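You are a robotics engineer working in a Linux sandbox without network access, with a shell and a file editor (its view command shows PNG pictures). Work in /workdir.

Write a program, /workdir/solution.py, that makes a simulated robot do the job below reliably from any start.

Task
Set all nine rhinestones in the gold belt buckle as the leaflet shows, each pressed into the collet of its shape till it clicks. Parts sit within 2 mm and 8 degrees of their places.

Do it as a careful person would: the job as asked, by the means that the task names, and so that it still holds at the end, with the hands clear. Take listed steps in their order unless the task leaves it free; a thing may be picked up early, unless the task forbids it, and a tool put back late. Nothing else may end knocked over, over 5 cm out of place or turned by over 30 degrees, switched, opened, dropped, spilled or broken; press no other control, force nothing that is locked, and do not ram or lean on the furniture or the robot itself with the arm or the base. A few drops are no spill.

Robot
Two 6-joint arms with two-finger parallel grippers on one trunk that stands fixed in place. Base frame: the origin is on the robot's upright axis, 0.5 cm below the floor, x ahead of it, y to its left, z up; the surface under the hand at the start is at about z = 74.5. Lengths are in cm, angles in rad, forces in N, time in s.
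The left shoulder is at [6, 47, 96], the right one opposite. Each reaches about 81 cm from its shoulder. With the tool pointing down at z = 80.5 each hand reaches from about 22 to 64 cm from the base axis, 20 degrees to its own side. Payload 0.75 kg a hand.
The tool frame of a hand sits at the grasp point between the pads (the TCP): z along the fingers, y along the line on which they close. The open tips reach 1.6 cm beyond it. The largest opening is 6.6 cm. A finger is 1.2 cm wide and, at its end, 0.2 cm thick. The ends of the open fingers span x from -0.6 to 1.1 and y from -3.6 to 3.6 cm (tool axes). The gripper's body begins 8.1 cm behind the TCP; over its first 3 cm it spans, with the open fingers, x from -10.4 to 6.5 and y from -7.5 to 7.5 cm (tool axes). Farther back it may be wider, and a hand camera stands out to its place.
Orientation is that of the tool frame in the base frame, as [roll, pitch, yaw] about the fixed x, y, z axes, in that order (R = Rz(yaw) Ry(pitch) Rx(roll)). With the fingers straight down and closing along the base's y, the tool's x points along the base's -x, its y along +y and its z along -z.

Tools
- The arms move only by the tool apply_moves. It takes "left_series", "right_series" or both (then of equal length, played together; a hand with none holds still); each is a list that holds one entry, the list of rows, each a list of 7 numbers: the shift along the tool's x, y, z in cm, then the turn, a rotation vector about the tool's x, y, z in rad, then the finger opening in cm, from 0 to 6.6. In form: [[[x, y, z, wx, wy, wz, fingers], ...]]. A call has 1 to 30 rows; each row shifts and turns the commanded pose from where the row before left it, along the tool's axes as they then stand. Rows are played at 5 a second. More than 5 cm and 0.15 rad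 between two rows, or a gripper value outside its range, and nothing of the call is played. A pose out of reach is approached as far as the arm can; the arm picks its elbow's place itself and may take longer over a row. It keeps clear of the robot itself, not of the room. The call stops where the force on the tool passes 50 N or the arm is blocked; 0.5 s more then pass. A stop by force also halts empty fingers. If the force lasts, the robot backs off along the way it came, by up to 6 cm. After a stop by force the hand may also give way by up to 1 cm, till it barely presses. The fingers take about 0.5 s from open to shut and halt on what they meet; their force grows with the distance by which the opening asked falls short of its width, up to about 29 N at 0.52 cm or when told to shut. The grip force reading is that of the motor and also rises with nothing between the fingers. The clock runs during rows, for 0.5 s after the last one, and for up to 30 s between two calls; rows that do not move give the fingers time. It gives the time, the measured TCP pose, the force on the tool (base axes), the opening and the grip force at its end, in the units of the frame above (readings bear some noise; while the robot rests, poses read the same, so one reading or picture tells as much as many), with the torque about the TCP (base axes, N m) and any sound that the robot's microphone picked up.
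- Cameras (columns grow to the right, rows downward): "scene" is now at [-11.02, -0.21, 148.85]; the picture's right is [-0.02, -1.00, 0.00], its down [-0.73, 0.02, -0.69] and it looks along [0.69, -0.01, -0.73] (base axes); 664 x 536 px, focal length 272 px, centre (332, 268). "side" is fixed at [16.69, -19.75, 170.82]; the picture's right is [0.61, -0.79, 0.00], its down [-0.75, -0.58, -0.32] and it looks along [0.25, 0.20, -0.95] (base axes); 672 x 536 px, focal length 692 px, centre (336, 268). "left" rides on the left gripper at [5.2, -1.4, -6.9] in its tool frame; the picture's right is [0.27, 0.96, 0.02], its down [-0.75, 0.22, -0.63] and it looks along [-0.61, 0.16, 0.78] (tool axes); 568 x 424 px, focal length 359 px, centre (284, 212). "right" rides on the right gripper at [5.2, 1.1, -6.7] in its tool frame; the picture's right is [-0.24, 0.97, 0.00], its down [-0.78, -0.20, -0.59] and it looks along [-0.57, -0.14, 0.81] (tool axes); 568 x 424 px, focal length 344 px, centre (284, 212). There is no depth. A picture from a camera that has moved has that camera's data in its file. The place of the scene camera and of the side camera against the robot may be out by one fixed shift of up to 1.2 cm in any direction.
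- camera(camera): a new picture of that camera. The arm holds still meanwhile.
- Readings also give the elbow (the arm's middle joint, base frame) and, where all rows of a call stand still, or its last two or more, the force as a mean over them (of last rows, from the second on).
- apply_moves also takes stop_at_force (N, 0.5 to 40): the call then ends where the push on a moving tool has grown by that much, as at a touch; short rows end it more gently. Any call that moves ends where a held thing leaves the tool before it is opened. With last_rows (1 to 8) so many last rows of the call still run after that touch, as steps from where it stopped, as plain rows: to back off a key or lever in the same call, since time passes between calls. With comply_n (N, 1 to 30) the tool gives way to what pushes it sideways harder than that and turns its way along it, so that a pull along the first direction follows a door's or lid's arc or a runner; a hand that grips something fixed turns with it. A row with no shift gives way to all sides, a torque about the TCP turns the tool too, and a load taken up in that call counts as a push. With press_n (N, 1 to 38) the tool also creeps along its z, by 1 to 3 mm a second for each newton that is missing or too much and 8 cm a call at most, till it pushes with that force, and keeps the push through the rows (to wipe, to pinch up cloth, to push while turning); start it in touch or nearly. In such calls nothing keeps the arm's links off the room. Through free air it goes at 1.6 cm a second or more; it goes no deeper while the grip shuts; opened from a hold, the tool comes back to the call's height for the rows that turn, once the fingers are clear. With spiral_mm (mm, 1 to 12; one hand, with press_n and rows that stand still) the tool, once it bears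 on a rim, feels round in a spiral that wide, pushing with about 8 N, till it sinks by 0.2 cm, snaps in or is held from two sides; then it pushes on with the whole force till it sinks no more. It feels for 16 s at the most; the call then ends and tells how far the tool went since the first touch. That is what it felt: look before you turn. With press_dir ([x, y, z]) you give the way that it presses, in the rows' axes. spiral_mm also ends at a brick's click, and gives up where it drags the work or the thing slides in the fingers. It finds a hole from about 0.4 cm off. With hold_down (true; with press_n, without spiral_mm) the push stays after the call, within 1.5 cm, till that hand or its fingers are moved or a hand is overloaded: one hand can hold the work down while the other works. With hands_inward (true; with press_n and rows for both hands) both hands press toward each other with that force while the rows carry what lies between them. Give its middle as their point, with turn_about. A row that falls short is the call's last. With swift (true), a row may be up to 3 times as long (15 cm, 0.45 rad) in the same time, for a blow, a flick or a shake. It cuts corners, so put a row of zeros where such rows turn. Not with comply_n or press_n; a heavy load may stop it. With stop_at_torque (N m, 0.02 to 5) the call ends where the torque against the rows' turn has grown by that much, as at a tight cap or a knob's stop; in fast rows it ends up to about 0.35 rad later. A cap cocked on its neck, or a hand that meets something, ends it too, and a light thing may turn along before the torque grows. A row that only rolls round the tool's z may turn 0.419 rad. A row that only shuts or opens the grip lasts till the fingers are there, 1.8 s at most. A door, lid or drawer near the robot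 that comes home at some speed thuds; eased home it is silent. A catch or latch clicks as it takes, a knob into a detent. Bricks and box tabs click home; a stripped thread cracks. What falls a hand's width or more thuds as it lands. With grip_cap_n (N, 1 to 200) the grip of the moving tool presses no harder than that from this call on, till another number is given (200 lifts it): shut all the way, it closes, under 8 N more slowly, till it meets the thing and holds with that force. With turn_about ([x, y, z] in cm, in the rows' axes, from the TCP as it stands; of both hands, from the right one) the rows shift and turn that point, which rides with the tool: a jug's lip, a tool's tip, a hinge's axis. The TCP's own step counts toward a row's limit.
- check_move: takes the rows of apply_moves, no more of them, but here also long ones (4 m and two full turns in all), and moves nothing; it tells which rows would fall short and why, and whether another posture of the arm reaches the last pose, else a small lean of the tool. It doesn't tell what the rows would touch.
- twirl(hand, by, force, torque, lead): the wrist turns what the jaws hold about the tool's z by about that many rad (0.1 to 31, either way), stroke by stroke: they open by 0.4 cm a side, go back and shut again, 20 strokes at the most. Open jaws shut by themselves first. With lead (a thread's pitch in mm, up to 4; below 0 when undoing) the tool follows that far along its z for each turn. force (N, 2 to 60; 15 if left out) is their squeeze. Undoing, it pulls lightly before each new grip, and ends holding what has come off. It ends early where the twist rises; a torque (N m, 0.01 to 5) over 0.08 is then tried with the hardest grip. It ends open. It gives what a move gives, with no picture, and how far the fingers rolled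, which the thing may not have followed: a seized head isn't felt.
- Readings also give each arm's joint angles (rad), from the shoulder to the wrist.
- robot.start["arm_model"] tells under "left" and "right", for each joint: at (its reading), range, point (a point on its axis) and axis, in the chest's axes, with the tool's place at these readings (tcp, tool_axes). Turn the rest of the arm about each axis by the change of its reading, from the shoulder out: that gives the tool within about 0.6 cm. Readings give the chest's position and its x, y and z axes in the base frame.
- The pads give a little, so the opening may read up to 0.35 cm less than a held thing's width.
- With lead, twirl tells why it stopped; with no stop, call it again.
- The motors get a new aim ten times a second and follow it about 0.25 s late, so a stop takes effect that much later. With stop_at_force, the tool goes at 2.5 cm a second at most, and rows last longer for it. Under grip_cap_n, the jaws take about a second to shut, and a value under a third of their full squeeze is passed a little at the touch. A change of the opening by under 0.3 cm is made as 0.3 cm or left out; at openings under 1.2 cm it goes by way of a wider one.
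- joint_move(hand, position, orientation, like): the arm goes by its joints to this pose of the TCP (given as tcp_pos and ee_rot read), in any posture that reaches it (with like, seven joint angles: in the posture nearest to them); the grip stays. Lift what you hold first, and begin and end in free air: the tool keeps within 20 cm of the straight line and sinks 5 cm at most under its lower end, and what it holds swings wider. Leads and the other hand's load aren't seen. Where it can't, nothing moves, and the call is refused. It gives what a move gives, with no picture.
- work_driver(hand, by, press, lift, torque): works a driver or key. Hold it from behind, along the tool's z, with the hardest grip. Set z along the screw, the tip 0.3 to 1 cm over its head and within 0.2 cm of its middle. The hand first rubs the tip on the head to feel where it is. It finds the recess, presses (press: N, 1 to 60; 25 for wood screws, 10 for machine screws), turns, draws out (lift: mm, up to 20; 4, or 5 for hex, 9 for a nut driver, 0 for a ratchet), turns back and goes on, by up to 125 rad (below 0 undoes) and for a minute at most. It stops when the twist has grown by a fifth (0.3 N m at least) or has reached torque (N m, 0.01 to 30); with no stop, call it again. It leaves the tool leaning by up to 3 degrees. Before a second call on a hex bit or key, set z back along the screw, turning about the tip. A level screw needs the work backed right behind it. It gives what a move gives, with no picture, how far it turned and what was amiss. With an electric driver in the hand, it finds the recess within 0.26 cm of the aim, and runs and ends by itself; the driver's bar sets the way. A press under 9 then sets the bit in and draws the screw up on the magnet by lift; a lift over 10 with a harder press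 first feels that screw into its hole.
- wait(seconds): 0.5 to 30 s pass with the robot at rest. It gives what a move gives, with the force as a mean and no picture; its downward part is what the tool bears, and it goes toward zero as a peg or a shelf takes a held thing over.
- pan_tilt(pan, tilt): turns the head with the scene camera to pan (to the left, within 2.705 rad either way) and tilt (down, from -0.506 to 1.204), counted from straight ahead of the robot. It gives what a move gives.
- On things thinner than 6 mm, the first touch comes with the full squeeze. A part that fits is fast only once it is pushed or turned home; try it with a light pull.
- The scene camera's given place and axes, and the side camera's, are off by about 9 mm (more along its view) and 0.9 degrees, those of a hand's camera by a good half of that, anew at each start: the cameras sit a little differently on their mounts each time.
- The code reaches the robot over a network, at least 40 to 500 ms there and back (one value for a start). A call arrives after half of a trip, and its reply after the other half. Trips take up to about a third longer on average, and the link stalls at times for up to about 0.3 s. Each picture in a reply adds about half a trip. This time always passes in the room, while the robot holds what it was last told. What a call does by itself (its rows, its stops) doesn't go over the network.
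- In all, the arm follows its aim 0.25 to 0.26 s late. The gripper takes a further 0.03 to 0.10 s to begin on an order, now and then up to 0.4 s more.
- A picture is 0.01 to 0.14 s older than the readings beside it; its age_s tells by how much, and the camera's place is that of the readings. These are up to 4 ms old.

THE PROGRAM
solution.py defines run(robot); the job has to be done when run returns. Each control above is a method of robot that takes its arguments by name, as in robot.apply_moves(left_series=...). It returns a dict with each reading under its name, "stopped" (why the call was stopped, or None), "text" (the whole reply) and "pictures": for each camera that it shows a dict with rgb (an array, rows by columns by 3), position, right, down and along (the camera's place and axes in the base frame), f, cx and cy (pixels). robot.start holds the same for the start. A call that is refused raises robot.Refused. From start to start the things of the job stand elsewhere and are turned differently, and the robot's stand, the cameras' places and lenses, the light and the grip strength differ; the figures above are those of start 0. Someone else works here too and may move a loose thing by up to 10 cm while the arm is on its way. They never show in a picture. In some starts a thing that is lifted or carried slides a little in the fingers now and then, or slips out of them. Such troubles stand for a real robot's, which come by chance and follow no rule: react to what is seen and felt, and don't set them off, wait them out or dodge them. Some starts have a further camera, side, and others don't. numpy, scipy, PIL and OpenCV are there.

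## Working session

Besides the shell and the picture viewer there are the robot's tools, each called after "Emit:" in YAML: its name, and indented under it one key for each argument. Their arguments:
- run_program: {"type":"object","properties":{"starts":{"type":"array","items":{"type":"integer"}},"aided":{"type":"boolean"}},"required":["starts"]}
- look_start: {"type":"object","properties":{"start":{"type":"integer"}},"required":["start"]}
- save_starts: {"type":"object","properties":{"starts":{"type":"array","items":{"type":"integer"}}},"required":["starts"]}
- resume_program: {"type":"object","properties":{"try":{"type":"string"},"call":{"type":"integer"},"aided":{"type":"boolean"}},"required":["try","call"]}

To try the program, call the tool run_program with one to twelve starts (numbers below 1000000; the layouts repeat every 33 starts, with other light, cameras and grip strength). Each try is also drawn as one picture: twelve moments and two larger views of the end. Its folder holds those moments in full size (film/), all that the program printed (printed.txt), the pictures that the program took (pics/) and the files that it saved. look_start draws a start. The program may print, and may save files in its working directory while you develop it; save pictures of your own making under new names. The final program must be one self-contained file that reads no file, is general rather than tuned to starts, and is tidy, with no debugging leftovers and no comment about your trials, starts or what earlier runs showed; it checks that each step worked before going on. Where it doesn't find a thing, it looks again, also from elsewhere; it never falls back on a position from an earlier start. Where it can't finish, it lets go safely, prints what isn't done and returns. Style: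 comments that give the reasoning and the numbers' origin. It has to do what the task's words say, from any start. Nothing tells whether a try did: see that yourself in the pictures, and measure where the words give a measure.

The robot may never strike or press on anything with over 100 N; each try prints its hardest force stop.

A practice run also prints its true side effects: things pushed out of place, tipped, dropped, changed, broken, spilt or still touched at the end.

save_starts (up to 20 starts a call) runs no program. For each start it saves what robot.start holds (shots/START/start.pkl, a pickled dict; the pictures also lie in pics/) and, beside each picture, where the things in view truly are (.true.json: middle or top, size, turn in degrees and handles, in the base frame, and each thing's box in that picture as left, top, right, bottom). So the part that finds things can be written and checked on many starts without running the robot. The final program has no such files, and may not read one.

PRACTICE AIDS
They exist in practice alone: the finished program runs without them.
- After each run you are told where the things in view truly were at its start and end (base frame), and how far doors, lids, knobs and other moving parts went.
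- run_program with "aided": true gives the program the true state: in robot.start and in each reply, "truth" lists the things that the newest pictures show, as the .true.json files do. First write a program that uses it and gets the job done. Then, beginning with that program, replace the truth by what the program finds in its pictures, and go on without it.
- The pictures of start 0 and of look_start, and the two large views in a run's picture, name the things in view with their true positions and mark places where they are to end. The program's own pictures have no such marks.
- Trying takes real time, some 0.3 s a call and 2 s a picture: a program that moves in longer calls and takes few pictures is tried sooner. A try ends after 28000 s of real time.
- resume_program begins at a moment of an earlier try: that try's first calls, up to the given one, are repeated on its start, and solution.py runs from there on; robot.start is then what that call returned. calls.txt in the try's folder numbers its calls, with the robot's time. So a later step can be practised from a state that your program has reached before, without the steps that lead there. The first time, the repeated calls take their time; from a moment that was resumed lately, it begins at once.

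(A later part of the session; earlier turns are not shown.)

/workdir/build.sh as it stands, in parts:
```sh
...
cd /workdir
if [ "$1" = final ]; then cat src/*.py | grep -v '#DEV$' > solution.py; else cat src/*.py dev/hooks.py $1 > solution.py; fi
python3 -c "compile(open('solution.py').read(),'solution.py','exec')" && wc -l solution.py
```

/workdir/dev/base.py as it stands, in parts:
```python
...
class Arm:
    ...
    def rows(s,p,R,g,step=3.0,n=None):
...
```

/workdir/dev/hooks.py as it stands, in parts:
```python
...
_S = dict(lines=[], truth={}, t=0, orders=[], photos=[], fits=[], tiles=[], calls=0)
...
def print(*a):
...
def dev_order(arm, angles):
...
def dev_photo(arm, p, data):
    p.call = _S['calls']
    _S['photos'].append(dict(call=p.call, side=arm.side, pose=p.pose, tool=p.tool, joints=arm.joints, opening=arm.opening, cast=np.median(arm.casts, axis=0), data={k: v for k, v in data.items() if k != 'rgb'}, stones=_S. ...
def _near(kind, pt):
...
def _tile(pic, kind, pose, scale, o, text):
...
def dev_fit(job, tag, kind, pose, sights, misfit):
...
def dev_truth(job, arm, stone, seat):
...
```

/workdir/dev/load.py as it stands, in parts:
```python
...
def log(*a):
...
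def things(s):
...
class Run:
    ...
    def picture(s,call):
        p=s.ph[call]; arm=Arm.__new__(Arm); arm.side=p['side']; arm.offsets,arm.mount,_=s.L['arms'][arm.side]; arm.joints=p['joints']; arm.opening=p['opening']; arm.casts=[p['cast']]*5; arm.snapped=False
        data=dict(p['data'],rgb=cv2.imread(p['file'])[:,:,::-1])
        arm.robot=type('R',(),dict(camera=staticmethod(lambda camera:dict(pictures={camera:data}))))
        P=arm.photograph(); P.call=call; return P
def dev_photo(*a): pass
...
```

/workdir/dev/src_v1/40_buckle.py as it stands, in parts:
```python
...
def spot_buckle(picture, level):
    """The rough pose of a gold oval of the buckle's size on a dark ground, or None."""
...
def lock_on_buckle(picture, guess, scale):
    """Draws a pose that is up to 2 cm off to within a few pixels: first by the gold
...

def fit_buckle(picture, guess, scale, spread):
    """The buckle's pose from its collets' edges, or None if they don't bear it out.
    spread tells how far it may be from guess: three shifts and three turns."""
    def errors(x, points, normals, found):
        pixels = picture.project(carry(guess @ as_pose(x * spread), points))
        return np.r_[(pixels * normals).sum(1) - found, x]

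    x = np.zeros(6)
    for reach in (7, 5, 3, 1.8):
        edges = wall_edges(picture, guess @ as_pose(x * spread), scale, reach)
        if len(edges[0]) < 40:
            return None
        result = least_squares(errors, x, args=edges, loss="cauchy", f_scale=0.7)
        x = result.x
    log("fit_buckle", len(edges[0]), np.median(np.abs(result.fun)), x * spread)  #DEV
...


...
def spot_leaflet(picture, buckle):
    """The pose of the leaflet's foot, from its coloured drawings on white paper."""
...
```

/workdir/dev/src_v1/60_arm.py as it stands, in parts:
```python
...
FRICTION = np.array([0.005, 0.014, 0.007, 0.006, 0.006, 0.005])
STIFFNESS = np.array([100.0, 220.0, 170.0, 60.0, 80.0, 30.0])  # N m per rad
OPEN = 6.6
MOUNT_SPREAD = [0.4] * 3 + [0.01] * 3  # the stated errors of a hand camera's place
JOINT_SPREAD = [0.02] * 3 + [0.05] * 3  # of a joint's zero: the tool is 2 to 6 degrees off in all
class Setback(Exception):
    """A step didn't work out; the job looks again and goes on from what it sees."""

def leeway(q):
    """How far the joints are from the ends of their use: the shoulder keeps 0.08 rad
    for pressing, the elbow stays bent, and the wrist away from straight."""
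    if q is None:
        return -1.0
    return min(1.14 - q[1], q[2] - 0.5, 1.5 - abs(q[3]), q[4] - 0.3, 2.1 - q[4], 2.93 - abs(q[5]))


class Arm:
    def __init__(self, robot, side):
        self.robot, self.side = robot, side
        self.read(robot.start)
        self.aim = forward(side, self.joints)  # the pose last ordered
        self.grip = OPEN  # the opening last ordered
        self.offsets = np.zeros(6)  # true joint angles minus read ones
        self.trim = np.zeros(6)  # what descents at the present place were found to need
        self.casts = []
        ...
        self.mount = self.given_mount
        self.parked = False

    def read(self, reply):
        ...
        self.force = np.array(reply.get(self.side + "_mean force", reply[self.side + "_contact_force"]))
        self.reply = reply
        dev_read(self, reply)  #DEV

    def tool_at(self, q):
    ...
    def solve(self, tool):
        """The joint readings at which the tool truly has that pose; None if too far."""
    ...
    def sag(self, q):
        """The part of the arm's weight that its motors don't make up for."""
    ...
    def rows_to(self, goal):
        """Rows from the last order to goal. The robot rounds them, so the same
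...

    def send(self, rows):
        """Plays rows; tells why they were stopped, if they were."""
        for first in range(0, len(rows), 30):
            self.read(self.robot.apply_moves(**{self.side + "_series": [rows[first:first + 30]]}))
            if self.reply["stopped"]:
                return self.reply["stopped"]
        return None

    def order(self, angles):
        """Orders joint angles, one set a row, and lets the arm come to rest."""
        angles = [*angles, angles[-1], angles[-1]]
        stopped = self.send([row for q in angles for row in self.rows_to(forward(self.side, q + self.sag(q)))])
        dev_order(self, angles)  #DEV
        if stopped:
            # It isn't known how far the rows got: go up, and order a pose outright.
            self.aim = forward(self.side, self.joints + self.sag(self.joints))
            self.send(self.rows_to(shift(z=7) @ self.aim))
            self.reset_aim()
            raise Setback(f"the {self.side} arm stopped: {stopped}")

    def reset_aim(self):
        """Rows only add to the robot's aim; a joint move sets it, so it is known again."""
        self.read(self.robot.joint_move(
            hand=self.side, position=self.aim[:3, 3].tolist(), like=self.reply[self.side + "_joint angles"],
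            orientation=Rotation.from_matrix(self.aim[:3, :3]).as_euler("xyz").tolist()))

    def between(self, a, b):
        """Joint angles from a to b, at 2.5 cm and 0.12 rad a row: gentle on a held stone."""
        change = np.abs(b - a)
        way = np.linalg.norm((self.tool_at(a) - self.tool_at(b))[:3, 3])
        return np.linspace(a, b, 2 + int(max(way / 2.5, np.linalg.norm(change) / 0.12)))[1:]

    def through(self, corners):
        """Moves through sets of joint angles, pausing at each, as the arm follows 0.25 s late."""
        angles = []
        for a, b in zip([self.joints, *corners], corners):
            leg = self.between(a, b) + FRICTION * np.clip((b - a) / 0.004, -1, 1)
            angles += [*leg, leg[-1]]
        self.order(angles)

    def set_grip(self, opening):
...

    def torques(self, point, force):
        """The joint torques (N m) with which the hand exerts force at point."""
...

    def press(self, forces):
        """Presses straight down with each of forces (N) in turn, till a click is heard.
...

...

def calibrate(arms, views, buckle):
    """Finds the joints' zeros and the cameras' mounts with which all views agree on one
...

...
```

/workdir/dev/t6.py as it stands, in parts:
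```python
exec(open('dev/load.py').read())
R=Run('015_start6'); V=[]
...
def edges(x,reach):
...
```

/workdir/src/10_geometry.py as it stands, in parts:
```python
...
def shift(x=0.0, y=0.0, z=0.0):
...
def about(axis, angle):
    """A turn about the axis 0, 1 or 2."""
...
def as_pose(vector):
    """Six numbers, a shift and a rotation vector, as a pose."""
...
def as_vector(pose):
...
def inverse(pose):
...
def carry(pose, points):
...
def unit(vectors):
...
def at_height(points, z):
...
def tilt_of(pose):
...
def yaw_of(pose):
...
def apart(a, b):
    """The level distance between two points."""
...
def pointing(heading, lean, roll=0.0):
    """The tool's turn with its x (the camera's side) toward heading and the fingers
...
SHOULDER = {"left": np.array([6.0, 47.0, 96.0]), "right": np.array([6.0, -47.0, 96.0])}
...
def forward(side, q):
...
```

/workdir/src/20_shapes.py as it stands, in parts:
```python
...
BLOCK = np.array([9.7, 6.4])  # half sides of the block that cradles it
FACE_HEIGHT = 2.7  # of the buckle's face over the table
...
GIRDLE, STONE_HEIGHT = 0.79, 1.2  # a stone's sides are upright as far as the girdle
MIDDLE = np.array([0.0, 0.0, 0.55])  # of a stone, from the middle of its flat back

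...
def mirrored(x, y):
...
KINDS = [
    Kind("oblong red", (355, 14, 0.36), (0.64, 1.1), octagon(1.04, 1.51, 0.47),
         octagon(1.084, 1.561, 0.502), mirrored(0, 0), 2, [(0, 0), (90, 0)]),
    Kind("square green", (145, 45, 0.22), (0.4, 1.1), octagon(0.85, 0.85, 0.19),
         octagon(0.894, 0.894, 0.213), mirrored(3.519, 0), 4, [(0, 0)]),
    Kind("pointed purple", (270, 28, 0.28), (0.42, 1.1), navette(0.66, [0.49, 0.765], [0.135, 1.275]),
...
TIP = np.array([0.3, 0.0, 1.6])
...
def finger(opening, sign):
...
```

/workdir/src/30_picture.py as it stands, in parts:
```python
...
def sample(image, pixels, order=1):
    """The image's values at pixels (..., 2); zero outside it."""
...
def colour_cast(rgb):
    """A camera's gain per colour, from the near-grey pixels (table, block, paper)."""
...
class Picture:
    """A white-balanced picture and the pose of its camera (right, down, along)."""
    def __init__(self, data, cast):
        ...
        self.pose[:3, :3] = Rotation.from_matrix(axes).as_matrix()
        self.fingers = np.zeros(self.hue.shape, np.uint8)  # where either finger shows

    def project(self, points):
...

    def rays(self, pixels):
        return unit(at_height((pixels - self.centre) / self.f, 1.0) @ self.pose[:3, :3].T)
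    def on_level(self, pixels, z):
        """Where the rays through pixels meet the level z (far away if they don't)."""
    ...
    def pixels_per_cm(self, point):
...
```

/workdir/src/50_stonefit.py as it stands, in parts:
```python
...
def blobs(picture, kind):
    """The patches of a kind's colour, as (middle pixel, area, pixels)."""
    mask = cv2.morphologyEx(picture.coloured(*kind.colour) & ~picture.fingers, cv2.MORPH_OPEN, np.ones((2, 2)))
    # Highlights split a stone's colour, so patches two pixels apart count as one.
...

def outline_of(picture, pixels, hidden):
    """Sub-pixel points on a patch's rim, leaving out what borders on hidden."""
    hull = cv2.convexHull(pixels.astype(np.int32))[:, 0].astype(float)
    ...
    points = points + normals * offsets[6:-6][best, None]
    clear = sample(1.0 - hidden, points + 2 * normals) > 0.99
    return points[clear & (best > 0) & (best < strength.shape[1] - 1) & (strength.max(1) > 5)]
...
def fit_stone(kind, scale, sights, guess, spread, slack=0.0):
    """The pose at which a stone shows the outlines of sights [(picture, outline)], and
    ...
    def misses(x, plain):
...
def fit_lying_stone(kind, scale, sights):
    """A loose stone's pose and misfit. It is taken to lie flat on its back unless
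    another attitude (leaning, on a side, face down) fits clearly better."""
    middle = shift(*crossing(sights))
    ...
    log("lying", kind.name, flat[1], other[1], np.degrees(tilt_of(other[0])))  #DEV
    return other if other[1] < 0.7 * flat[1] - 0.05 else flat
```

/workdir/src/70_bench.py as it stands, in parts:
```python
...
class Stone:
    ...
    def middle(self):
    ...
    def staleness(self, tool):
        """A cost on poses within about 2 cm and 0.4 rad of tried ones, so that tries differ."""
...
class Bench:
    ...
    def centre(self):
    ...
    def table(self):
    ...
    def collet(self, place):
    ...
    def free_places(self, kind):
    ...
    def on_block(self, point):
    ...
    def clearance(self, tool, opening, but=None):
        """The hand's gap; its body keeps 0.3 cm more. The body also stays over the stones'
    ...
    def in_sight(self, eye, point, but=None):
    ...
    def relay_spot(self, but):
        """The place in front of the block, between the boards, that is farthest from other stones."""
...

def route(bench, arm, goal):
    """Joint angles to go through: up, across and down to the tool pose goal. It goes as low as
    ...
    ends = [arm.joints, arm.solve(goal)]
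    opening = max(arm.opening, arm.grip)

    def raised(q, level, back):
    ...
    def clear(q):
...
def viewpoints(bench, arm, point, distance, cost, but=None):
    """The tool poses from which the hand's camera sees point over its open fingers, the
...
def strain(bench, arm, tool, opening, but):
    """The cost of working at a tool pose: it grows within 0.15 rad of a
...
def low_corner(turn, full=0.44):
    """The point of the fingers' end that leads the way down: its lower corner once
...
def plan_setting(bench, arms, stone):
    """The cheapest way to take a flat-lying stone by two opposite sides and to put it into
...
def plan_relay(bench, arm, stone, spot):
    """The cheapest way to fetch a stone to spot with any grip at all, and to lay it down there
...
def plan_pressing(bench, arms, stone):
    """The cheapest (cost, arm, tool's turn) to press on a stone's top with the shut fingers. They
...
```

```bash
cd /workdir && python3 - <<'E'
def sub(f,a,b):
    s=open(f).read(); assert s.count(a)==1,(f,a,s.count(a)); open(f,'w').write(s.replace(a,b))
def between(f,a,b,new):
    s=open(f).read(); i=s.index(a); j=s.index(b,i); open(f,'w').write(s[:i]+new+s[j:])
sub('src/20_shapes.py',"MIDDLE = np.array","PROUD = 0.2  # how far over its seat a stone rests in its collet till it is pressed\nMIDDLE = np.array")
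sub('src/30_picture.py',"        self.fingers = np.zeros(self.hue.shape, np.uint8)  # where either finger shows\n","        self.hidden = np.zeros(self.hue.shape, np.uint8)  # where known things show, such as fingers\n")
sub('src/30_picture.py',"    def rays(self, pixels):",'''    def hide(self, corners):
        """Marks the picture of a convex body, and three pixels round it, as not to be used."""
        hull = cv2.convexHull(self.project(corners).round().astype(np.int32))
        cv2.polylines(cv2.fillConvexPoly(self.hidden, hull, 1), [hull], True, 1, 6)

    def rays(self, pixels):''')
sub('src/40_buckle.py',"~picture.fingers","~picture.hidden")
sub('src/40_buckle.py',"if len(edges[0]) < 40:","if len(edges[0]) < least:")
sub('src/40_buckle.py',"def fit_buckle(picture, guess, scale, spread):\n    \"\"\"The buckle's pose from its collets' edges, or None if they don't bear it out.","def fit_buckle(picture, guess, scale, spread, least):\n    \"\"\"The buckle's pose from its collets' edges, or None unless at least that many bear it out.")
f='src/50_stonefit.py'
sub(f,"~picture.fingers","~picture.hidden")
sub(f,"def outline_of(picture, pixels, hidden):","def outline_of(picture, pixels):")
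sub(f,"borders on hidden.","borders on something hidden.")
sub(f,"1.0 - hidden","1.0 - picture.hidden")
sub(f,"    return other if other[1] < 0.7 * flat[1] - 0.05 else flat","    return other if other[1] < 0.7 * flat[1] - 0.05 and tilt_of(other[0]) > 0.22 else (flat[0], min(flat[1], other[1]))")
sub(f,'''It is taken to lie flat on its back unless
    another attitude (leaning, on a side, face down) fits clearly better."""''','''It is taken to lie flat on its back unless another
    attitude fits clearly better: leaning by more than a collet will right, on a side, face down."""''')
f='src/60_arm.py'
sub(f,"OPEN = 6.6\n","""JOINT_ENDS = np.array([[-3.04, -1.8, 0.33, -3.04, 0.1, -3.04], [3.04, 1.218, 3.1, 3.04, 2.19, 3.04]])
OPEN = 6.6
HOVER = 3.5  # the height from which a hand comes down to its work
""")
between(f,"def leeway(q):","class Arm:",'''def leeway(q):
    """How far the joints are from the ends of their use: the elbow stays bent, and the
    wrist away from straight. The shoulder's end is what limits the reach on the table."""
    if q is None:
        return -1.0
    return min(1.21 - q[1], q[2] - 0.5, 2.3 - abs(q[3]), q[4] - 0.25, 2.1 - q[4], 2.97 - abs(q[5]))


''')
sub(f,"""        self.robot, self.side = robot, side
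""","""        self.robot, self.side = robot, side
        self.clicked = False  # a stone's click was heard since this was last cleared
""")
sub(f,"self.trim = np.zeros(6)  # what descents at the present place were found to need","self.trim = np.array([0, 0.005, -0.007, 0, 0, 0])  # what descents need besides; it is learnt as they go")
sub(f,"        self.reply = reply\n","        self.clicked |= \"snap\" in str(reply.get(\"heard\"))\n        self.reply = reply\n")
between(f,"    def send(self, rows):","    def torques(self",'''    def send(self, rows):
        """Plays rows; tells why they were stopped, if they were."""
        for first in range(0, len(rows), 30):
            try:
                self.read(self.robot.apply_moves(**{self.side + "_series": [rows[first:first + 30]]}))
            except self.robot.Refused as refusal:
                return str(refusal)
            if self.reply["stopped"]:
                return self.reply["stopped"]
        return None

    def order(self, angles):
        """Orders joint angles, one set a row, and lets the arm come to rest."""
        poses = [forward(self.side, np.clip(q + self.sag(q), *JOINT_ENDS)) for q in [*angles, angles[-1], angles[-1]]]
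        stopped = self.send([row for pose in poses for row in self.rows_to(pose)])
        dev_order(self, angles)  #DEV
        if stopped:
            # It isn't known how far the rows got: go up, and order a pose outright.
            self.aim = forward(self.side, self.joints)
            self.send(self.rows_to(shift(z=7) @ self.aim))
            self.reset_aim()
            raise Setback(f"the {self.side} arm stopped: {stopped}")

    def reset_aim(self):
        """Rows only add to the robot's aim; a joint move sets it, so it is known again."""
        try:
            self.read(self.robot.joint_move(
                hand=self.side, position=self.aim[:3, 3].tolist(), like=self.reply[self.side + "_joint angles"],
                orientation=Rotation.from_matrix(self.aim[:3, :3]).as_euler("xyz").tolist()))
        except self.robot.Refused as refusal:
            print(f"The {self.side} arm goes on from the aim that it has: {refusal}")

    def between(self, a, b):
        """Joint angles from a to b, at 2.5 cm and 0.12 rad a row: gentle on a held stone."""
        way = np.linalg.norm((self.tool_at(a) - self.tool_at(b))[:3, 3])
        return np.linspace(a, b, 2 + int(max(way / 2.5, np.linalg.norm(b - a) / 0.12)))[1:]

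    def through(self, corners):
        """Moves through sets of joint angles, pausing at each, as the arm follows 0.25 s late."""
        angles = []
        for a, b in zip([self.joints, *corners], corners):
            if np.abs(b - a).max() > 0.015:
                leg = self.between(a, b) + FRICTION * np.clip((b - a) / 0.004, -1, 1)
                angles += [*leg, leg[-1]]
        if angles:
            self.order(angles)

    def set_grip(self, opening):
        self.grip = opening
        if self.send([[0, 0, 0, 0, 0, 0, round(float(opening), 2)]] * 4):  # the fingers may start 0.5 s late
            self.aim = forward(self.side, self.joints)

    @property
    def holding(self):
        return self.grip == 0 and self.opening > 0.7

    def over(self, goal, height):
        """The tool pose with the fingertips straight over their place at goal. The hand
        swings about the tips on the way, 2 degrees a cm, so that every joint slides one
        way all through a descent: then friction holds each back alike every time."""
        tip = carry(goal, TIP)
        frame = shift(*tip) @ about(2, np.arctan2(*(tip - SHOULDER[self.side])[1::-1]))
        return frame @ as_pose(np.array([0, 0, 1, 0.02, -0.025, 0]) * height) @ inverse(frame) @ goal

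    def angles_over(self, goal, height):
        q = self.solve(self.over(goal, height))
        if leeway(q) < -0.1:
            raise Setback("the place is out of reach")
        return q

    def drag(self, goal):
        return FRICTION * np.sign(self.angles_over(goal, 0) - self.angles_over(goal, 1))

    def descend(self, goal, heights):
        """Goes down through heights over goal; first up, if the hand is under the first."""
        line = [self.angles_over(goal, height) + self.trim for height in heights]
        angles = [q + self.drag(goal) for q in line]
        if self.miss(goal)[2] < heights[0] - 0.5:
            angles = [line[0] - self.drag(goal)] * 3 + angles
        self.order(angles)

    def lift(self, goal):
        self.through([self.angles_over(goal, HOVER)])

    def miss(self, goal):
        return carry(self.tool, TIP) - carry(goal, TIP)

    def settle(self, goal, aside, above, attempts=6):
        """Repeats a descent, mending its orders, till it ends that near to goal."""
        for attempt in range(attempts):
            self.descend(goal, [1.5, 1.0, 0.5, 0.0])
            miss = self.miss(goal)
            log("  settle", attempt, miss, (self.trim * 1000).round())  #DEV
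            if np.hypot(*miss[:2]) < aside * (1 + 0.15 * attempt) and abs(miss[2]) < above:
                return
            # Descents scatter by 0.04 cm, so a small miss is mended only by half.
            gain = 0.9 if np.linalg.norm(miss) > 0.15 else 0.5
            self.trim = np.clip(self.trim + gain * (self.angles_over(goal, 0) - self.joints), -0.025, 0.025)

    def land(self, goal, height, aside):
        """Settles at height over goal and goes on to 0.1 cm under it: a touch of about 1 N."""
        above = shift(z=height) @ goal
        self.settle(above, aside, 0.1)
        self.descend(above, np.linspace(0, -height - 0.1, 4)[1:])

''')
between(f,"    def press(self, forces):","def calibrate",'''    def press(self, goal, corner):
        """Having landed at goal, presses straight down with a corner of the fingers, 3 N harder
        at a time, till a click is heard or 40 N are felt. A lower order alone would push
        sideways as hard as down, so each joint is wound up by its own share of the load."""
        slack = self.joints + self.drag(goal) / 2 + self.trim
        per_newton = self.torques(carry(self.tool, corner), [0, 0, -1]) / STIFFNESS
        for force in range(5, 45, 3):
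            self.order([slack + force * per_newton])
            log("  press", force, self.force, carry(self.tool, corner) - carry(goal, corner))  #DEV
            slid = apart(carry(self.tool, corner), carry(goal, corner)) > 0.5
            if self.clicked or slid or np.linalg.norm(self.force) > 40:
                break
        self.order([slack + share * force * per_newton for share in (0.6, 0.3, 0.0)])

    def photograph(self):
        reply = self.robot.camera(camera=self.side)
        self.clicked |= "snap" in str(reply.get("heard"))
        data = reply["pictures"][self.side]
        self.casts.append(colour_cast(data["rgb"]))
        picture = Picture(data, np.median(self.casts, axis=0).astype(np.float32))
        picture.pose = self.tool @ self.mount
        for sign in (-1, 1):
            picture.hide(carry(self.tool, finger(self.opening, sign)))
        dev_photo(self, picture, data)  #DEV
        return picture


''')
sub('dev/hooks.py',"tool=p.tool,","tool=arm.tool,")
sub('dev/load.py',"arm.snapped=False","arm.clicked=False")
sub('dev/load.py',"P.call=call;","P.call=call; P.tool=arm.tool;")
sub('src/70_bench.py','''def route(bench, arm, goal):''','''def route(bench, arm, goal, opening):''')
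sub('src/70_bench.py','''    opening = max(arm.opening, arm.grip)
''','''    if ends[1] is None:
        raise Setback("the place is out of reach")
''')
E
cat > src/80_job.py <<'E'
# ---------------------------------------------------------------------------
# The job
# ---------------------------------------------------------------------------

DOWN = np.array([0.0, 0.0, -1.0])


class Job:
    def __init__(self, robot):
        self.robot = robot
        self.arms = [Arm(robot, side) for side in SHOULDER]
        self.bench = None

    # ----- getting about

    def travel(self, arm, tool, opening):
        corners = route(self.bench, arm, tool, max(arm.opening, opening)) if self.bench else [arm.solve(tool)]
        if opening > arm.grip:  # the fingers open only once they are clear
            arm.through(corners[:1])
        arm.grip = opening
        arm.through(corners)

    def park(self, arm):
        """Takes a hand high up in front of its shoulder, out of the view and the other's way."""
        if not arm.parked:
            self.travel(arm, shift(30, 0.9 * SHOULDER[arm.side][1], 105) @ pointing(np.pi, 0), arm.grip)
            arm.reset_aim()
            arm.parked = True

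    def go(self, arm, tool, opening):
        for other in self.arms:
            if other is not arm:
                self.park(other)
        arm.parked = False
        self.travel(arm, tool, opening)

    def nearest_arm(self, point):
        return min(self.arms, key=lambda arm: apart(point, SHOULDER[arm.side]) + 3 * arm.parked)

    def photograph(self, arm):
        picture = arm.photograph()
        for stone in self.bench.filled.values():
            picture.hide(carry(stone.pose, 1.05 * self.bench.scale * stone.kind.corners))
        return picture

    def look_at(self, arm, point, distance, slant=0.0, off=DOWN, stone=None):
        """A picture of point, looking as nearly as can be at the angle slant to the direction off."""
        def cost(tool, q, direction):
            return (8 * abs(np.arccos(direction @ off * 0.9999) - slant) + np.linalg.norm(q - arm.joints)
                    + (stone.staleness(tool) if stone else 0))

        for farther in (0, 4, 9):
            for tool in viewpoints(self.bench, arm, point, distance + farther, cost, stone):
                if stone:
                    stone.tried.append(tool)
                self.go(arm, tool, OPEN)
                return self.photograph(arm)
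        raise Setback("there is no view of the place")

    # ----- finding the buckle, and the arms' errors

    def find_bench(self):
        for arm in self.arms:
            self.park(arm)
        for pan, tilt in ((0, 0.9), (0.3, 0.8), (-0.3, 0.8), (0, 1.05)):
            self.robot.pan_tilt(pan=pan, tilt=tilt)
            data = self.robot.camera(camera="scene")["pictures"]["scene"]
            picture = Picture(data, colour_cast(data["rgb"]))
            buckle = spot_buckle(picture, 74.0 + FACE_HEIGHT)  # the table's stated height, good to 1 cm
            if buckle is not None:
                self.bench = Bench(buckle, spot_leaflet(picture, buckle))
                log("bench", buckle[:3, 3], self.bench.leaflet[:3, 3], np.degrees(yaw_of(self.bench.leaflet)))  #DEV
                return
        raise Setback("the buckle isn't to be seen")

    def view_buckle(self, arm, views):
        """Takes a picture of the whole buckle, and calibrates anew if it could be measured."""
        bench = self.bench
        picture = arm.photograph()
        for guess in (bench.buckle, spot_buckle(picture, bench.centre[2])):
            if guess is None:
                continue
            guess = lock_on_buckle(picture, guess, bench.scale)
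            pose = fit_buckle(picture, guess, bench.scale, [1] * 3 + [0.1] * 3, 40)
            if pose is not None:
                seen = inverse(picture.pose) @ pose
                seen[:3, 3] /= bench.scale
                views.append((arm, arm.joints, seen))
                bench.buckle, bench.scale, misses = calibrate(self.arms, views, bench.buckle)
                log("calibrated", len(views), bench.buckle[:3, 3], bench.scale, misses.round(2))  #DEV
                return

    def measure_arms(self):
        """Views the buckle with each hand from ten postures, each as unlike the others as can be."""
        bench, views, tried = self.bench, [], []

        def cost(_, q, direction):
            novelty = min((np.linalg.norm((q - other) * [1, 1, 1, 1, 1, 0.5]) for other in tried), default=0)
            shows_walls = 0.45 < np.arccos(direction @ DOWN) < 0.95
            return 0.08 * np.linalg.norm(q - arm.joints) - novelty + 10 * (not shows_walls or abs(q[3]) > 1.5)

        for arm in sorted(self.arms, key=lambda arm: -apart(bench.centre, SHOULDER[arm.side])):
            tried.clear()
            # The first view is from far off: till then the hand may be 3 cm from where it is read.
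            for distance in [21] + [15, 18] * 8:
                tool = next(viewpoints(bench, arm, bench.centre, distance, cost), None)
                if tool is not None:
                    tried.append(arm.solve(tool))
                    self.go(arm, tool, OPEN)
                    self.view_buckle(arm, views)
                if sum(view[0] is arm for view in views) == 10:
                    break
            log("arm", arm.side, np.degrees(arm.offsets), arm.mount[:3, 3])  #DEV
            if sum(view[0] is arm for view in views) < 4:
                raise Setback(f"the {arm.side} camera couldn't measure the buckle")

    def refit_buckle(self, picture):
        """Mends the buckle's place from a near picture: it has 1 mm of play in its block."""
        bench = self.bench
        pose = fit_buckle(picture, bench.buckle, bench.scale, [0.15, 0.15, 0.05, 0.005, 0.005, 0.015], 24)
        if pose is not None:
            bench.buckle = shift(*pose[:2, 3], bench.centre[2]) @ about(2, yaw_of(pose))

    # ----- finding the stones

    def note_stones(self, picture):
        """Adds to the loose stones whatever has a stone's colour and about its size."""
        bench = self.bench
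        for kind in KINDS:
            for pixel, area, _ in blobs(picture, kind):
                point = picture.on_level(pixel, bench.centre[2] + MIDDLE[2])
                if not bench.on_block(point):
                    point = picture.on_level(pixel, bench.table + 0.9)  # between table and board
                size = area / picture.pixels_per_cm(point) ** 2 / kind.area
                x, y, _ = carry(inverse(bench.leaflet), point - bench.centre)
                drawn = y > 0.5 and abs(x) < 23
                if not 0.4 < size < 3 or drawn or apart(point, bench.centre) > 44:
                    continue
                if not any(stone.kind is kind and apart(stone.middle, point) < 1.5 for stone in bench.loose):
                    bench.loose.append(Stone(kind, point))
                    log("noted", kind.name, point, size)  #DEV

    def search(self, point, slant=0.0):
        """Notes the stones round a point of the table; the picture covers 40 by 20 cm."""
        point = np.array([max(point[0], 30), point[1], self.bench.table + 3.5])
        try:
            self.note_stones(self.look_at(self.nearest_arm(point), point, 24, slant))
        except Setback as setback:
            print("Left out a view:", setback)

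    def survey(self, slant):
        """Looks over the table round the buckle."""
        side = 1 if self.arms[1].parked else -1
        for row, y in enumerate(side * np.array([26, 9, -9, -26])):
            for x in (-15, -1, 11)[::(-1) ** row]:
                self.search(self.bench.centre + [x, y, 0], slant)

    def sight(self, picture, stone, within):
        """The picture and the outline of the patch of a stone's colour that is
        nearest to where it should show; None if there is none within that many cm."""
        bench = self.bench
        if stone.middle[2] < bench.centre[2] and not bench.on_block(stone.middle):
            picture.hide(carry(bench.buckle, at_height(mirrored(*BLOCK * bench.scale), 0)))
        scale = picture.pixels_per_cm(stone.middle)
        expected = picture.project(stone.middle)
        patches = [(np.linalg.norm(pixel - expected) / scale, pixels)
                   for pixel, area, pixels in blobs(picture, stone.kind) if area > 0.3 * stone.kind.area * scale ** 2]
        off, pixels = min(patches, key=lambda patch: patch[0], default=(np.inf, None))
        outline = outline_of(picture, pixels) if off < within else []
        dev_sight(picture, stone, outline)  #DEV
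        return (picture, outline) if len(outline) >= 12 else None

    def measure_stone(self, arm, stone):
        """Finds how a loose stone lies, from above and from the side."""
        bench, name = self.bench, stone.kind.name
        picture = self.look_at(arm, stone.middle, 14, stone=stone)
        above = self.sight(picture, stone, 3.0)
        if not above:
            bench.loose.remove(stone)
            self.search(stone.middle)
            raise Setback(f"the {name} stone isn't where it was")
        pixel = above[1].mean(0)
        stone.pose = shift(*picture.on_level(pixel, stone.middle[2]) - stone.middle) @ stone.pose
        # Its neighbours' places matter to the grip, so they are taken anew from this near picture.
        bench.loose = [other for other in bench.loose
                       if other is stone or other.doubts or apart(other.middle, stone.middle) > 4.5]
        self.note_stones(picture)
        aside = self.sight(self.look_at(arm, stone.middle, 14, 1.0, picture.rays(pixel), stone), stone, 3.0)
        pose, misfit = fit_lying_stone(stone.kind, bench.scale, [above, aside]) if aside else (None, np.inf)
        if aside: dev_fit(self, "measure", stone.kind, pose, [above, aside], misfit)  #DEV
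        if misfit > 1.2:  # stones fit to half a pixel
            stone.doubts += 1
            raise Setback(f"what looked like a {name} stone shows another shape")
        stone.pose, stone.measured = pose, True
        bench.loose = [other for other in bench.loose if other is stone or apart(other.middle, stone.middle) > 1.1]
        if bench.on_block(stone.middle):
            self.refit_buckle(aside[0])

    # ----- moving a stone

    def take(self, arm, stone, grip):
        """Shuts the fingers on a loose stone. Gives the tool's goal there."""
        bench, goal = self.bench, grip.tool
        stone.tried.append(goal)
        self.go(arm, arm.over(goal, HOVER), grip.opening)
        arm.settle(shift(z=1.4) @ goal, 0.1, 0.15)
        # A last look, unless the block or a finger is in the way: someone may have moved it.
        picture = self.photograph(arm)
        if (bench.in_sight(picture.pose[:3, 3], stone.middle, stone)
                and not sample(picture.hidden, picture.project([stone.middle]), 0).any()):
            sight = self.sight(picture, stone, 0.8)
            if not sight:
                raise Setback(f"the {stone.kind.name} stone isn't under the fingers")
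            pose, misfit = fit_stone(stone.kind, bench.scale, [sight], stone.pose, [0.1, 0.1, 0.02, 0, 0, 0.02])
            dev_fit(self, "before", stone.kind, pose, [sight], misfit)  #DEV
            if misfit < 1.2:
                goal, stone.pose = pose @ inverse(stone.pose) @ goal, pose
        trim = arm.trim
        arm.settle(goal, 0.1, 0.08, attempts=3)
        if arm.miss(goal)[2] > 0.4:
            arm.trim = trim
            raise Setback("a finger met something beside the stone")
        arm.set_grip(0.0)
        log("gripped", arm.opening, grip.width, arm.miss(goal), arm.force, arm.joints)  #DEV
        if not arm.holding:
            raise Setback("the fingers didn't shut on the stone")
        return goal

    def move(self, arm, stone, grip, deliver):
        """Takes a stone, has deliver(held) bring it down somewhere, and lets go. held is its pose
        in the tool's axes; deliver gives it back mended. If that fails, the stone is put back."""
        origin = self.take(arm, stone, grip)
        held = inverse(arm.tool) @ stone.pose
        held[1, 3] -= carry(held, MIDDLE)[1]  # the fingers centre it
        self.bench.loose.remove(stone)
        try:
            arm.lift(origin)
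            self.check_hold(arm)
            held = deliver(held)
            stone.tried, stone.presses = [], 0
        except Setback:
            if arm.holding:
                self.lower(arm, origin)
            raise
        finally:
            if arm.holding:
                stone.pose = arm.tool @ held
                arm.set_grip(arm.opening + grip.opening - grip.width)
            else:  # it fell: it is to be sought under the hand
                x, y, _ = tip = carry(arm.tool, TIP)
                stone.pose = shift(x, y, self.bench.centre[2] if self.bench.on_block(tip) else self.bench.table)
            stone.measured = False
            self.bench.loose.append(stone)
        arm.lift(arm.tool)

    @staticmethod
    def check_hold(arm):
        if not arm.holding:
            raise Setback("the stone slipped out of the fingers")

    def lower(self, arm, goal):
        self.go(arm, arm.over(goal, HOVER), 0.0)
        self.check_hold(arm)
        arm.land(goal, 0.8, 0.3)

    def measure_held(self, arm, stone, held, picture):
        """The held stone's pose in the tool's axes: it may have slid or turned between the pads."""
        stone.pose = arm.tool @ held
        sight = self.sight(picture, stone, 1.5)
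        if sight:
            # One picture hardly tells depth and tilt, so these are left free only if it did slide.
            (pose, misfit), slid = (fit_stone(stone.kind, self.bench.scale, [sight], stone.pose, spread)
                                    for spread in ([0.05, 0.05, 0.02] + [0.01] * 3, [0.3] * 3 + [0.15] * 3))
            dev_fit(self, "held", stone.kind, pose, [sight], misfit)  #DEV
            dev_fit(self, "slid", stone.kind, slid[0], [sight], slid[1])  #DEV
            log("  moved in hand", as_vector(inverse(stone.pose) @ pose), as_vector(inverse(stone.pose) @ slid[0]))  #DEV
            stone.pose = slid[0] if slid[1] < 0.5 * misfit - 0.15 else pose
        return inverse(arm.tool) @ stone.pose

    def insert(self, arm, stone, grip, place, turn):
        """Brings a stone into the mouth of a collet; let go, it finds its way down to rest."""
        bench = self.bench

        def goal(held):
            return bench.collet(place) @ about(2, turn) @ shift(z=PROUD) @ inverse(held)

        def deliver(held):
            self.go(arm, arm.over(goal(held), HOVER), 0.0)
            self.check_hold(arm)
            arm.settle(shift(z=1.0) @ goal(held), 0.1, 0.15)
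            picture = self.photograph(arm)
            held = self.measure_held(arm, stone, held, picture)
            self.refit_buckle(picture)
            if strain(bench, arm, goal(held), arm.opening, stone) > 12:
                raise Setback("the stone has turned too far in the fingers")
            arm.land(goal(held), 0.35, 0.05)
            log("landed", arm.miss(goal(held)), arm.force)  #DEV
            dev_truth(self, arm, stone, bench.collet(place))  #DEV
            return held

        self.move(arm, stone, grip, deliver)
        self.note_click(arm, stone, place)

    def relay(self, arm, stone, grip, turn, spot):
        """Lays a stone down at spot, with the tool turned so."""
        def deliver(held):
            placed = carry(turn @ held, stone.kind.corners * self.bench.scale)
            fingers = carry(turn, np.r_[finger(arm.opening, 1), finger(arm.opening, -1)])
            lowest = min(placed[:, 2].min(), fingers[:, 2].min() - 0.2)
            self.lower(arm, shift(*spot - [*placed.mean(0)[:2], lowest]) @ turn)
            return held

        self.move(arm, stone, grip, deliver)
        stone.relays += 1

    # ----- pressing a stone home

    def collet_under(self, stone):
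        """The place of the free collet in which a measured stone lies, or None."""
        for place in self.bench.free_places(stone.kind):
            local = inverse(self.bench.collet(place)) @ stone.pose
            x, y, z = carry(local, MIDDLE) - MIDDLE
            aligned = len(stone.kind.turns) > 4 or np.cos(yaw_of(local) - stone.kind.turns).max() > np.cos(0.15)
            if np.hypot(x, y) < 1: log("in collet", x, y, z, np.degrees([yaw_of(local), tilt_of(local)]))  #DEV
            if np.hypot(x, y) < 0.25 and z < 0.6 and tilt_of(local) < 0.3 and aligned:
                return place
        return None

    def note_click(self, arm, stone, place):
        if arm.clicked:
            stone.pose, stone.measured = self.bench.collet(place), True
            self.bench.loose.remove(stone)
            self.bench.filled[place] = stone
            log("CLICK", stone.kind.name, place)  #DEV

    def press(self, stone, place):
        """Presses on the very middle of a stone's top: 3 mm off it, the stone cants and jams."""
        bench = self.bench
        cost, arm, turn = plan_pressing(bench, self.arms, stone)
        log("pressing", arm.side, cost, np.degrees(np.pi - tilt_of(turn)))  #DEV
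        corner = low_corner(turn, 0.1)

        def goal():
            top = carry(bench.collet(place), [0, 0, PROUD + STONE_HEIGHT * bench.scale])
            return shift(*top) @ turn @ shift(*-corner)

        stone.presses += 1
        stone.tried.append(goal())
        self.go(arm, arm.over(goal(), HOVER), 0.0)
        arm.settle(shift(z=1.2) @ goal(), 0.15, 0.2)
        self.refit_buckle(self.photograph(arm))
        arm.land(goal(), 0.35, 0.05)
        arm.press(goal(), corner)
        self.note_click(arm, stone, place)
        arm.lift(goal())
        dev_truth(self, arm, stone, bench.collet(place))  #DEV
        if not arm.clicked:
            raise Setback(f"the {stone.kind.name} stone didn't click")

    # ----- the whole

    def advance(self, stone):
        """Takes a loose stone one step on from how it lies now: presses it home,
        or puts it into a collet, or lays it where it can be taken better."""
        bench, arm = self.bench, self.nearest_arm(stone.middle)
        for each in self.arms:
            each.clicked = False
        self.measure_stone(arm, stone)
        place = self.collet_under(stone)
        if place is not None and stone.presses < 2:
            self.press(stone, place)
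            return
        if tilt_of(stone.pose) < 0.1:
            plan = plan_setting(bench, self.arms, stone)
            bearable = 3 + 2 * stone.relays
            if plan[0] < bearable and plan[1] is not arm:  # each arm is most exact by its own camera
                arm = plan[1]
                self.measure_stone(arm, stone)
                plan = plan_setting(bench, [arm], stone)
            log("direct", plan[0], plan[1].side, plan[3], "lean", np.degrees(np.arcsin(plan[2].tool[2, 0])))  #DEV
            if plan[0] < bearable and tilt_of(stone.pose) < 0.1:
                self.insert(arm, stone, *plan[2:])
                return
        spot = bench.relay_spot(stone)
        cost, arm, grip, turn = min((plan_relay(bench, arm, stone, spot) for arm in self.arms), key=lambda plan: plan[0])
        if cost > 60:
            raise Setback(f"the {stone.kind.name} stone can't be reached")
        self.relay(arm, stone, grip, turn, spot)

    def set_all(self, kind):
        """Fills a kind's collets, nearest stones first: beads like them lie at the work next door."""
        bench, steps = self.bench, 0
        while bench.free_places(kind) and steps < 16:
            steps += 1
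            stones = [stone for stone in bench.loose if stone.kind is kind and stone.doubts < 4]
            if not stones or steps == 10:
                self.survey(0.15 * (steps % 4))
                for stone in bench.loose:
                    stone.doubts = min(stone.doubts, 2)
                continue
            stone = min(stones, key=lambda stone: (
                not bench.on_block(stone.middle), apart(stone.middle, bench.centre) + 8 * stone.doubts))
            try:
                log("== advance", kind.name, stone.middle, "t", _S["t"])  #DEV
                self.advance(stone)
            except Setback as setback:
                print("Trying again:", setback)
                stone.doubts += 1
            if stone in bench.filled.values():
                steps = 0

    def work(self):
        self.find_bench()
        self.measure_arms()
        self.survey(0.0)
        for kind in KINDS:
            self.set_all(kind)

    def finish(self):
        for arm in self.arms:
            self.park(arm)
        for kind in KINDS:
            missing = len(self.bench.free_places(kind) if self.bench else kind.places)
            if missing:
                print(f"Not done: {missing} of the {kind.name} stones")


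def run(robot):
    job = Job(robot)
    try:
        job.work()
    except Setback as setback:
        print("Can't go on:", setback)
    job.finish()


E
cat >> dev/hooks.py <<'E'
def dev_sight(picture, stone, outline):
    if len(outline) < 12: _tile(picture, stone.kind, stone.pose, 1, None, 'NOT SEEN')
E
cat > dev/feas.py <<'E'
exec(open('dev/load.py').read())
R=Run('010_start6')
def fake(s):
    th=things(s); st=pickle.load(open(f'shots/{s}/start.pkl','rb')); d=st['pictures']['scene']; P=Picture(d,colour_cast(d['rgb']))
    b=[t for t in th if 'buckle' in t['name']]; l=[t for t in th if t['name']=='leaflet' and abs(t['centre'][1])<30]
    stones=[t for t in th if 'rhinestone' in t['name']]; tb=np.median(sorted(t['foot_top_z'][0] for t in stones)[:5])
    if b: b=b[0]; sc=b['size'][0]/16.25; B=shift(*b['centre'][:2],tb+2.7*sc)@about(2,np.radians(b['yaw']))
    else: sc=1.03; B=spot_buckle(P,tb+2.78)
    if l: l=l[0]; F=shift(*l['centre'][:2],B[2,3]-2.7)@about(2,np.radians(l['yaw']))@shift(y=-l['size'][1]/2)
    else: F=spot_leaflet(P,B)
    job=Job.__new__(Job); job.arms=[]
    for side in SHOULDER:
        a=Arm.__new__(Arm); a.side=side; a.offsets=np.zeros(6); a.mount=R.L['arms'][side][1]; a.parked=True; a.joints=a.solve(shift(30, 0.9 * SHOULDER[side][1], 105) @ pointing(np.pi, 0)); job.arms.append(a)
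        a.opening=a.grip=6.6; a.reset_aim=lambda:None; a.through=lambda c,a=a:setattr(a,'joints',c[-1])
    job.photograph=lambda arm:arm.tool@arm.mount
    job.bench=Bench(B,F); job.bench.scale=sc
    for t in stones:
        k=[k for k in KINDS if k.name in t['name']][0]
        S=Stone(k,np.zeros(3)); S.pose=shift(*t['centre'][:2],t['centre'][2]-.61)@about(2,np.radians(t['yaw'])); S.measured=True; job.bench.loose.append(S)
    return job
if __name__=='__main__':
  for s in map(int,sys.argv[1:]):
    job=fake(s); bench=job.bench; o=[]; t0=time.time(); pr=[]
    for kind in KINDS:
        for S in sorted([S for S in bench.loose if S.kind is kind],key=lambda S:apart(S.middle,bench.centre)):
            arm=job.nearest_arm(S.middle); tag=f"{kind.name}{S.middle[:2].round()}"
            try:
                a=unit(S.middle-job.look_at(arm,S.middle,14,stone=S)[:3,3]); b=unit(S.middle-job.look_at(arm,S.middle,14,1.0,a,S)[:3,3]); v=np.degrees(np.arccos([-a[2],a@b])).round()
                if v[0]>20 or v[1]<45: o.append(f'{tag} views {v}')
                p=plan_setting(bench,job.arms,S)
                if p[0]>3:
                    spot=bench.relay_spot(S); t=time.time(); c,arm,g,turn=min((plan_relay(bench,a,S,spot) for a in job.arms),key=lambda p:p[0]); t=time.time()-t
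                    l=f"{tag} direct {p[0]:.1f} relay {c:.1f} {arm.side} roll {np.degrees(np.arcsin(g.tool[2,1])):.0f} lean {np.degrees(np.arcsin(g.tool[2,0])):.0f} gap {bench.clearance(g.tool,g.opening,S):.2f} room {leeway(arm.solve(g.tool)):.2f} spare {g.opening-g.width:.2f} tip {carry(g.tool,low_corner(g.tool))-S.pose[:3,3]} {t:.0f}s"
                    o.append(l); job.go(arm,arm.over(g.tool,HOVER),g.opening)
                    S.pose=shift(*spot)@about(2,yaw_of(turn@inverse(g.tool)@S.pose)); p=plan_setting(bench,job.arms,S); o[-1]+=f' then {p[0]:.1f}'
                arm=p[1]; job.go(arm,arm.over(p[2].tool,HOVER),p[2].opening); bench.loose.remove(S); seat=bench.collet(p[3])@about(2,p[4])@shift(z=PROUD)
                job.go(arm,arm.over(seat@inverse(S.pose)@p[2].tool,HOVER),2); S.pose=seat; c,arm,turn=plan_pressing(bench,job.arms,S); pr.append(round(float(c),1)); bench.filled[p[3]]=S
            except Setback as e: o.append(f'{tag} SETBACK {e}')
    print(s,f'{bench.buckle[:2,3].round()} press {pr} {time.time()-t0:.0f}s',*o,sep='\n    ',flush=True)
E
(python3 dev/feas.py 1 2 3 4 5 6 7 8 9 10 > /tmp/f1.txt 2>&1 & python3 dev/feas.py 11 12 13 14 15 16 17 18 19 > /tmp/f2.txt 2>&1; wait); cat /tmp/f1.txt /tmp/f2.txt
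```

```text
1
    [47.  1.] press [0.2, 0.2, 0.2, 0.2, 0.2, 0.2, 0.2, 0.3, 0.2] 4s
    round pink[56. -7.] views [ 5. 11.]
2
    [43.  0.] press [0.2, 0.2, 0.2, 0.2, 0.2, 0.2, 0.2, 0.2, 0.2] 5s
    pointed purple[34. -3.] views [ 5. 41.]
    round pink[53. -3.] views [ 5. 10.]
3
    [50.  2.] press [0.2, 0.3, 0.2, 0.2, 0.2, 0.2, 0.2, 0.3, 0.7] 9s
    square green[ 63. -21.] views [ 5. 41.]
    square green[ 63. -21.] direct 119.9 relay 0.3 right roll -0 lean -21 gap 0.95 room 0.22 spare 0.90 tip [0.  0.  0.1] 2s then 0.1
    pointed purple[60.  0.] views [16.  8.]
    pointed purple[60.  0.] direct 54.3 relay 4.9 left roll 16 lean 32 gap 0.22 room 0.00 spare 0.90 tip [-0.083  0.025  0.565] 3s then 0.2
    round pink[37.  0.] views [ 5. 40.]
4
    [50.  7.] press [0.2, 0.2, 0.2, 0.2, 0.3, 0.2, 0.2, 0.2, 0.2] 11s
    pointed purple[54. -4.] direct 7.8 relay 1.9 right roll -4 lean 33 gap 0.16 room 0.15 spare 0.76 tip [-0.149 -0.155  0.156] 3s then 0.0
    round pink[59.  5.] views [10. 26.]
    round pink[59.  5.] direct 3.9 relay 1.2 left roll -3 lean -28 gap 0.24 room 0.06 spare 0.90 tip [-0.016  0.008  0.167] 3s then 0.0
5
    [46. -7.] press [0.2, 0.2, 0.2, 0.2, 0.2, 0.2, 0.2, 0.2, 0.2] 4s
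    round pink[ 52. -38.] views [ 5. 42.]
6
    [49. -1.] press [0.2, 0.2, 0.2, 0.2, 0.2, 0.2, 0.2, 0.3, 0.4] 4s
    square green[40. -1.] views [ 5. 43.]
    round pink[57.  6.] views [10. 32.]
    round pink[59. -9.] views [ 5. 19.]
7
    [44. 11.] press [0.2, 0.2, 0.2, 0.2, 0.2, 0.2, 0.2, 0.2, 0.2] 7s
    square green[36.  0.] views [10. 42.]
    pointed purple[ 53. -16.] views [ 5. 40.]
    pointed purple[ 53. -16.] direct 200.0 relay 0.1 right roll 0 lean 14 gap 4.22 room 0.36 spare 0.90 tip [-0.    -0.     0.101] 2s then 0.0
8
    [48. -5.] press [0.2, 0.2, 0.2, 0.2, 0.2, 0.2, 0.3, 0.2, 0.2] 7s
    square green[57.  3.] views [ 9. 36.]
    square green[57.  3.] direct 8.5 relay 1.6 left roll -6 lean -33 gap 0.25 room 0.08 spare 0.90 tip [-0.004  0.     0.207] 3s then 0.0
    pointed purple[35. -3.] views [ 5. 40.]
    round pink[ 58. -13.] views [ 5. 39.]
    round pink[ 60. -21.] views [ 5. 40.]
9
    [44. 11.] press [0.2, 0.2, 0.2, 0.2, 0.2, 0.2, 0.2, 0.2, 0.2] 4s
    round pink[56. -2.] views [10. 19.]
/workdir/dev/feas.py:28: RuntimeWarning: invalid value encountered in arccos
  a=unit(S.middle-job.look_at(arm,S.middle,14,stone=S)[:3,3]); b=unit(S.middle-job.look_at(arm,S.middle,14,1.0,a,S)[:3,3]); v=np.degrees(np.arccos([-a[2],a@b])).round()
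10
    [49. -6.] press [0.2, 0.2, 0.2, 0.2, 0.3, 0.2, 0.2, 0.2, 0.2] 7s
    square green[59.  0.] views [23. nan]
    square green[59.  0.] direct 21.3 relay 3.1 left roll -10 lean -35 gap 0.20 room 0.00 spare 0.89 tip [ 0.053 -0.031  0.325] 3s then 0.0
    pointed purple[ 56. -12.] views [ 5. 20.]
11
    [43. -8.] press [0.2, 0.2, 0.2, 0.2, 0.2, 0.2, 0.2, 0.2, 0.2] 5s
    pointed purple[26.  1.] views [11. 42.]
    round pink[ 45. -20.] views [ 5. 42.]
    round pink[ 34. -17.] views [ 5. 40.]
    round pink[ 52. -27.] views [ 5. 41.]
12
    [ 41. -17.] press [0.2, 0.2, 0.2, 0.2, 0.2, 0.2, 0.2, 0.2, 0.2] 5s
    round pink[ 48. -31.] views [ 5. 43.]
13
    [45.  4.] press [0.2, 0.2, 0.2, 0.2, 0.2, 0.2, 0.2, 0.2, 0.2] 8s
    oblong red[51. 24.] views [ 9. 42.]
    square green[44. 15.] views [10. 40.]
    square green[44. 15.] direct 13.8 relay 0.6 left roll 0 lean 14 gap 0.23 room 0.32 spare 0.89 tip [-0.026  0.06   0.1  ] 3s then 0.0
14
    [51.  6.] press [0.2, 0.2, 0.3, 0.2, 0.3, 0.2, 0.2, 0.2, 0.3] 6s
    pointed purple[60. -5.] views [ 8. 10.]
    pointed purple[60. -5.] direct 3.0 relay 1.5 right roll 3 lean -37 gap 0.25 room 0.08 spare 0.90 tip [-0.009 -0.002  0.139] 2s then 0.0
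15
    [ 50. -10.] press [0.2, 0.2, 0.2, 0.2, 0.2, 0.2, 0.2, 0.2, 0.2] 7s
    round pink[52.  2.] views [5. 0.]
    round pink[ 56. -27.] views [ 5. 40.]
    round pink[68. 16.] views [ 9. 29.]
    round pink[68. 16.] direct 10.7 relay 1.2 left roll 1 lean 33 gap 0.25 room 0.07 spare 0.89 tip [-0.014  0.005  0.119] 2s then 0.1
16
    [49.  6.] press [0.2, 0.2, 0.2, 0.2, 0.3, 0.2, 0.2, 0.2, 0.2] 10s
    pointed purple[56. 14.] views [10. 36.]
    pointed purple[56. 14.] direct 7.5 relay 0.7 left roll 2 lean -17 gap 0.21 room 0.19 spare 0.86 tip [0.072 0.014 0.152] 2s then 0.0
    round pink[58. -1.] views [ 8. 17.]
    round pink[58. -1.] direct 40.0 relay 4.0 right roll 18 lean -25 gap 0.16 room 0.00 spare 0.90 tip [0.039 0.005 0.469] 3s then 0.0
17
    [50.  1.] press [0.2, 0.2, 0.2, 0.2, 0.2, 0.2, 0.2, 0.5, 0.3] 4s
    pointed purple[33. -2.] views [ 5. 41.]
    round pink[39. -2.] views [ 5. 41.]
18
    [48. -5.] press [0.2, 0.2, 0.2, 0.2, 0.2, 0.2, 0.2, 0.2, 0.3] 4s
    round pink[37. -1.] views [ 5. 40.]
19
    [48. -7.] press [0.2, 0.2, 0.2, 0.2, 0.2, 0.2, 0.2, 0.2, 0.2] 4s
    pointed purple[ 40. -16.] views [ 5. 40.]
    round pink[34.  0.] views [ 5. 41.]
```

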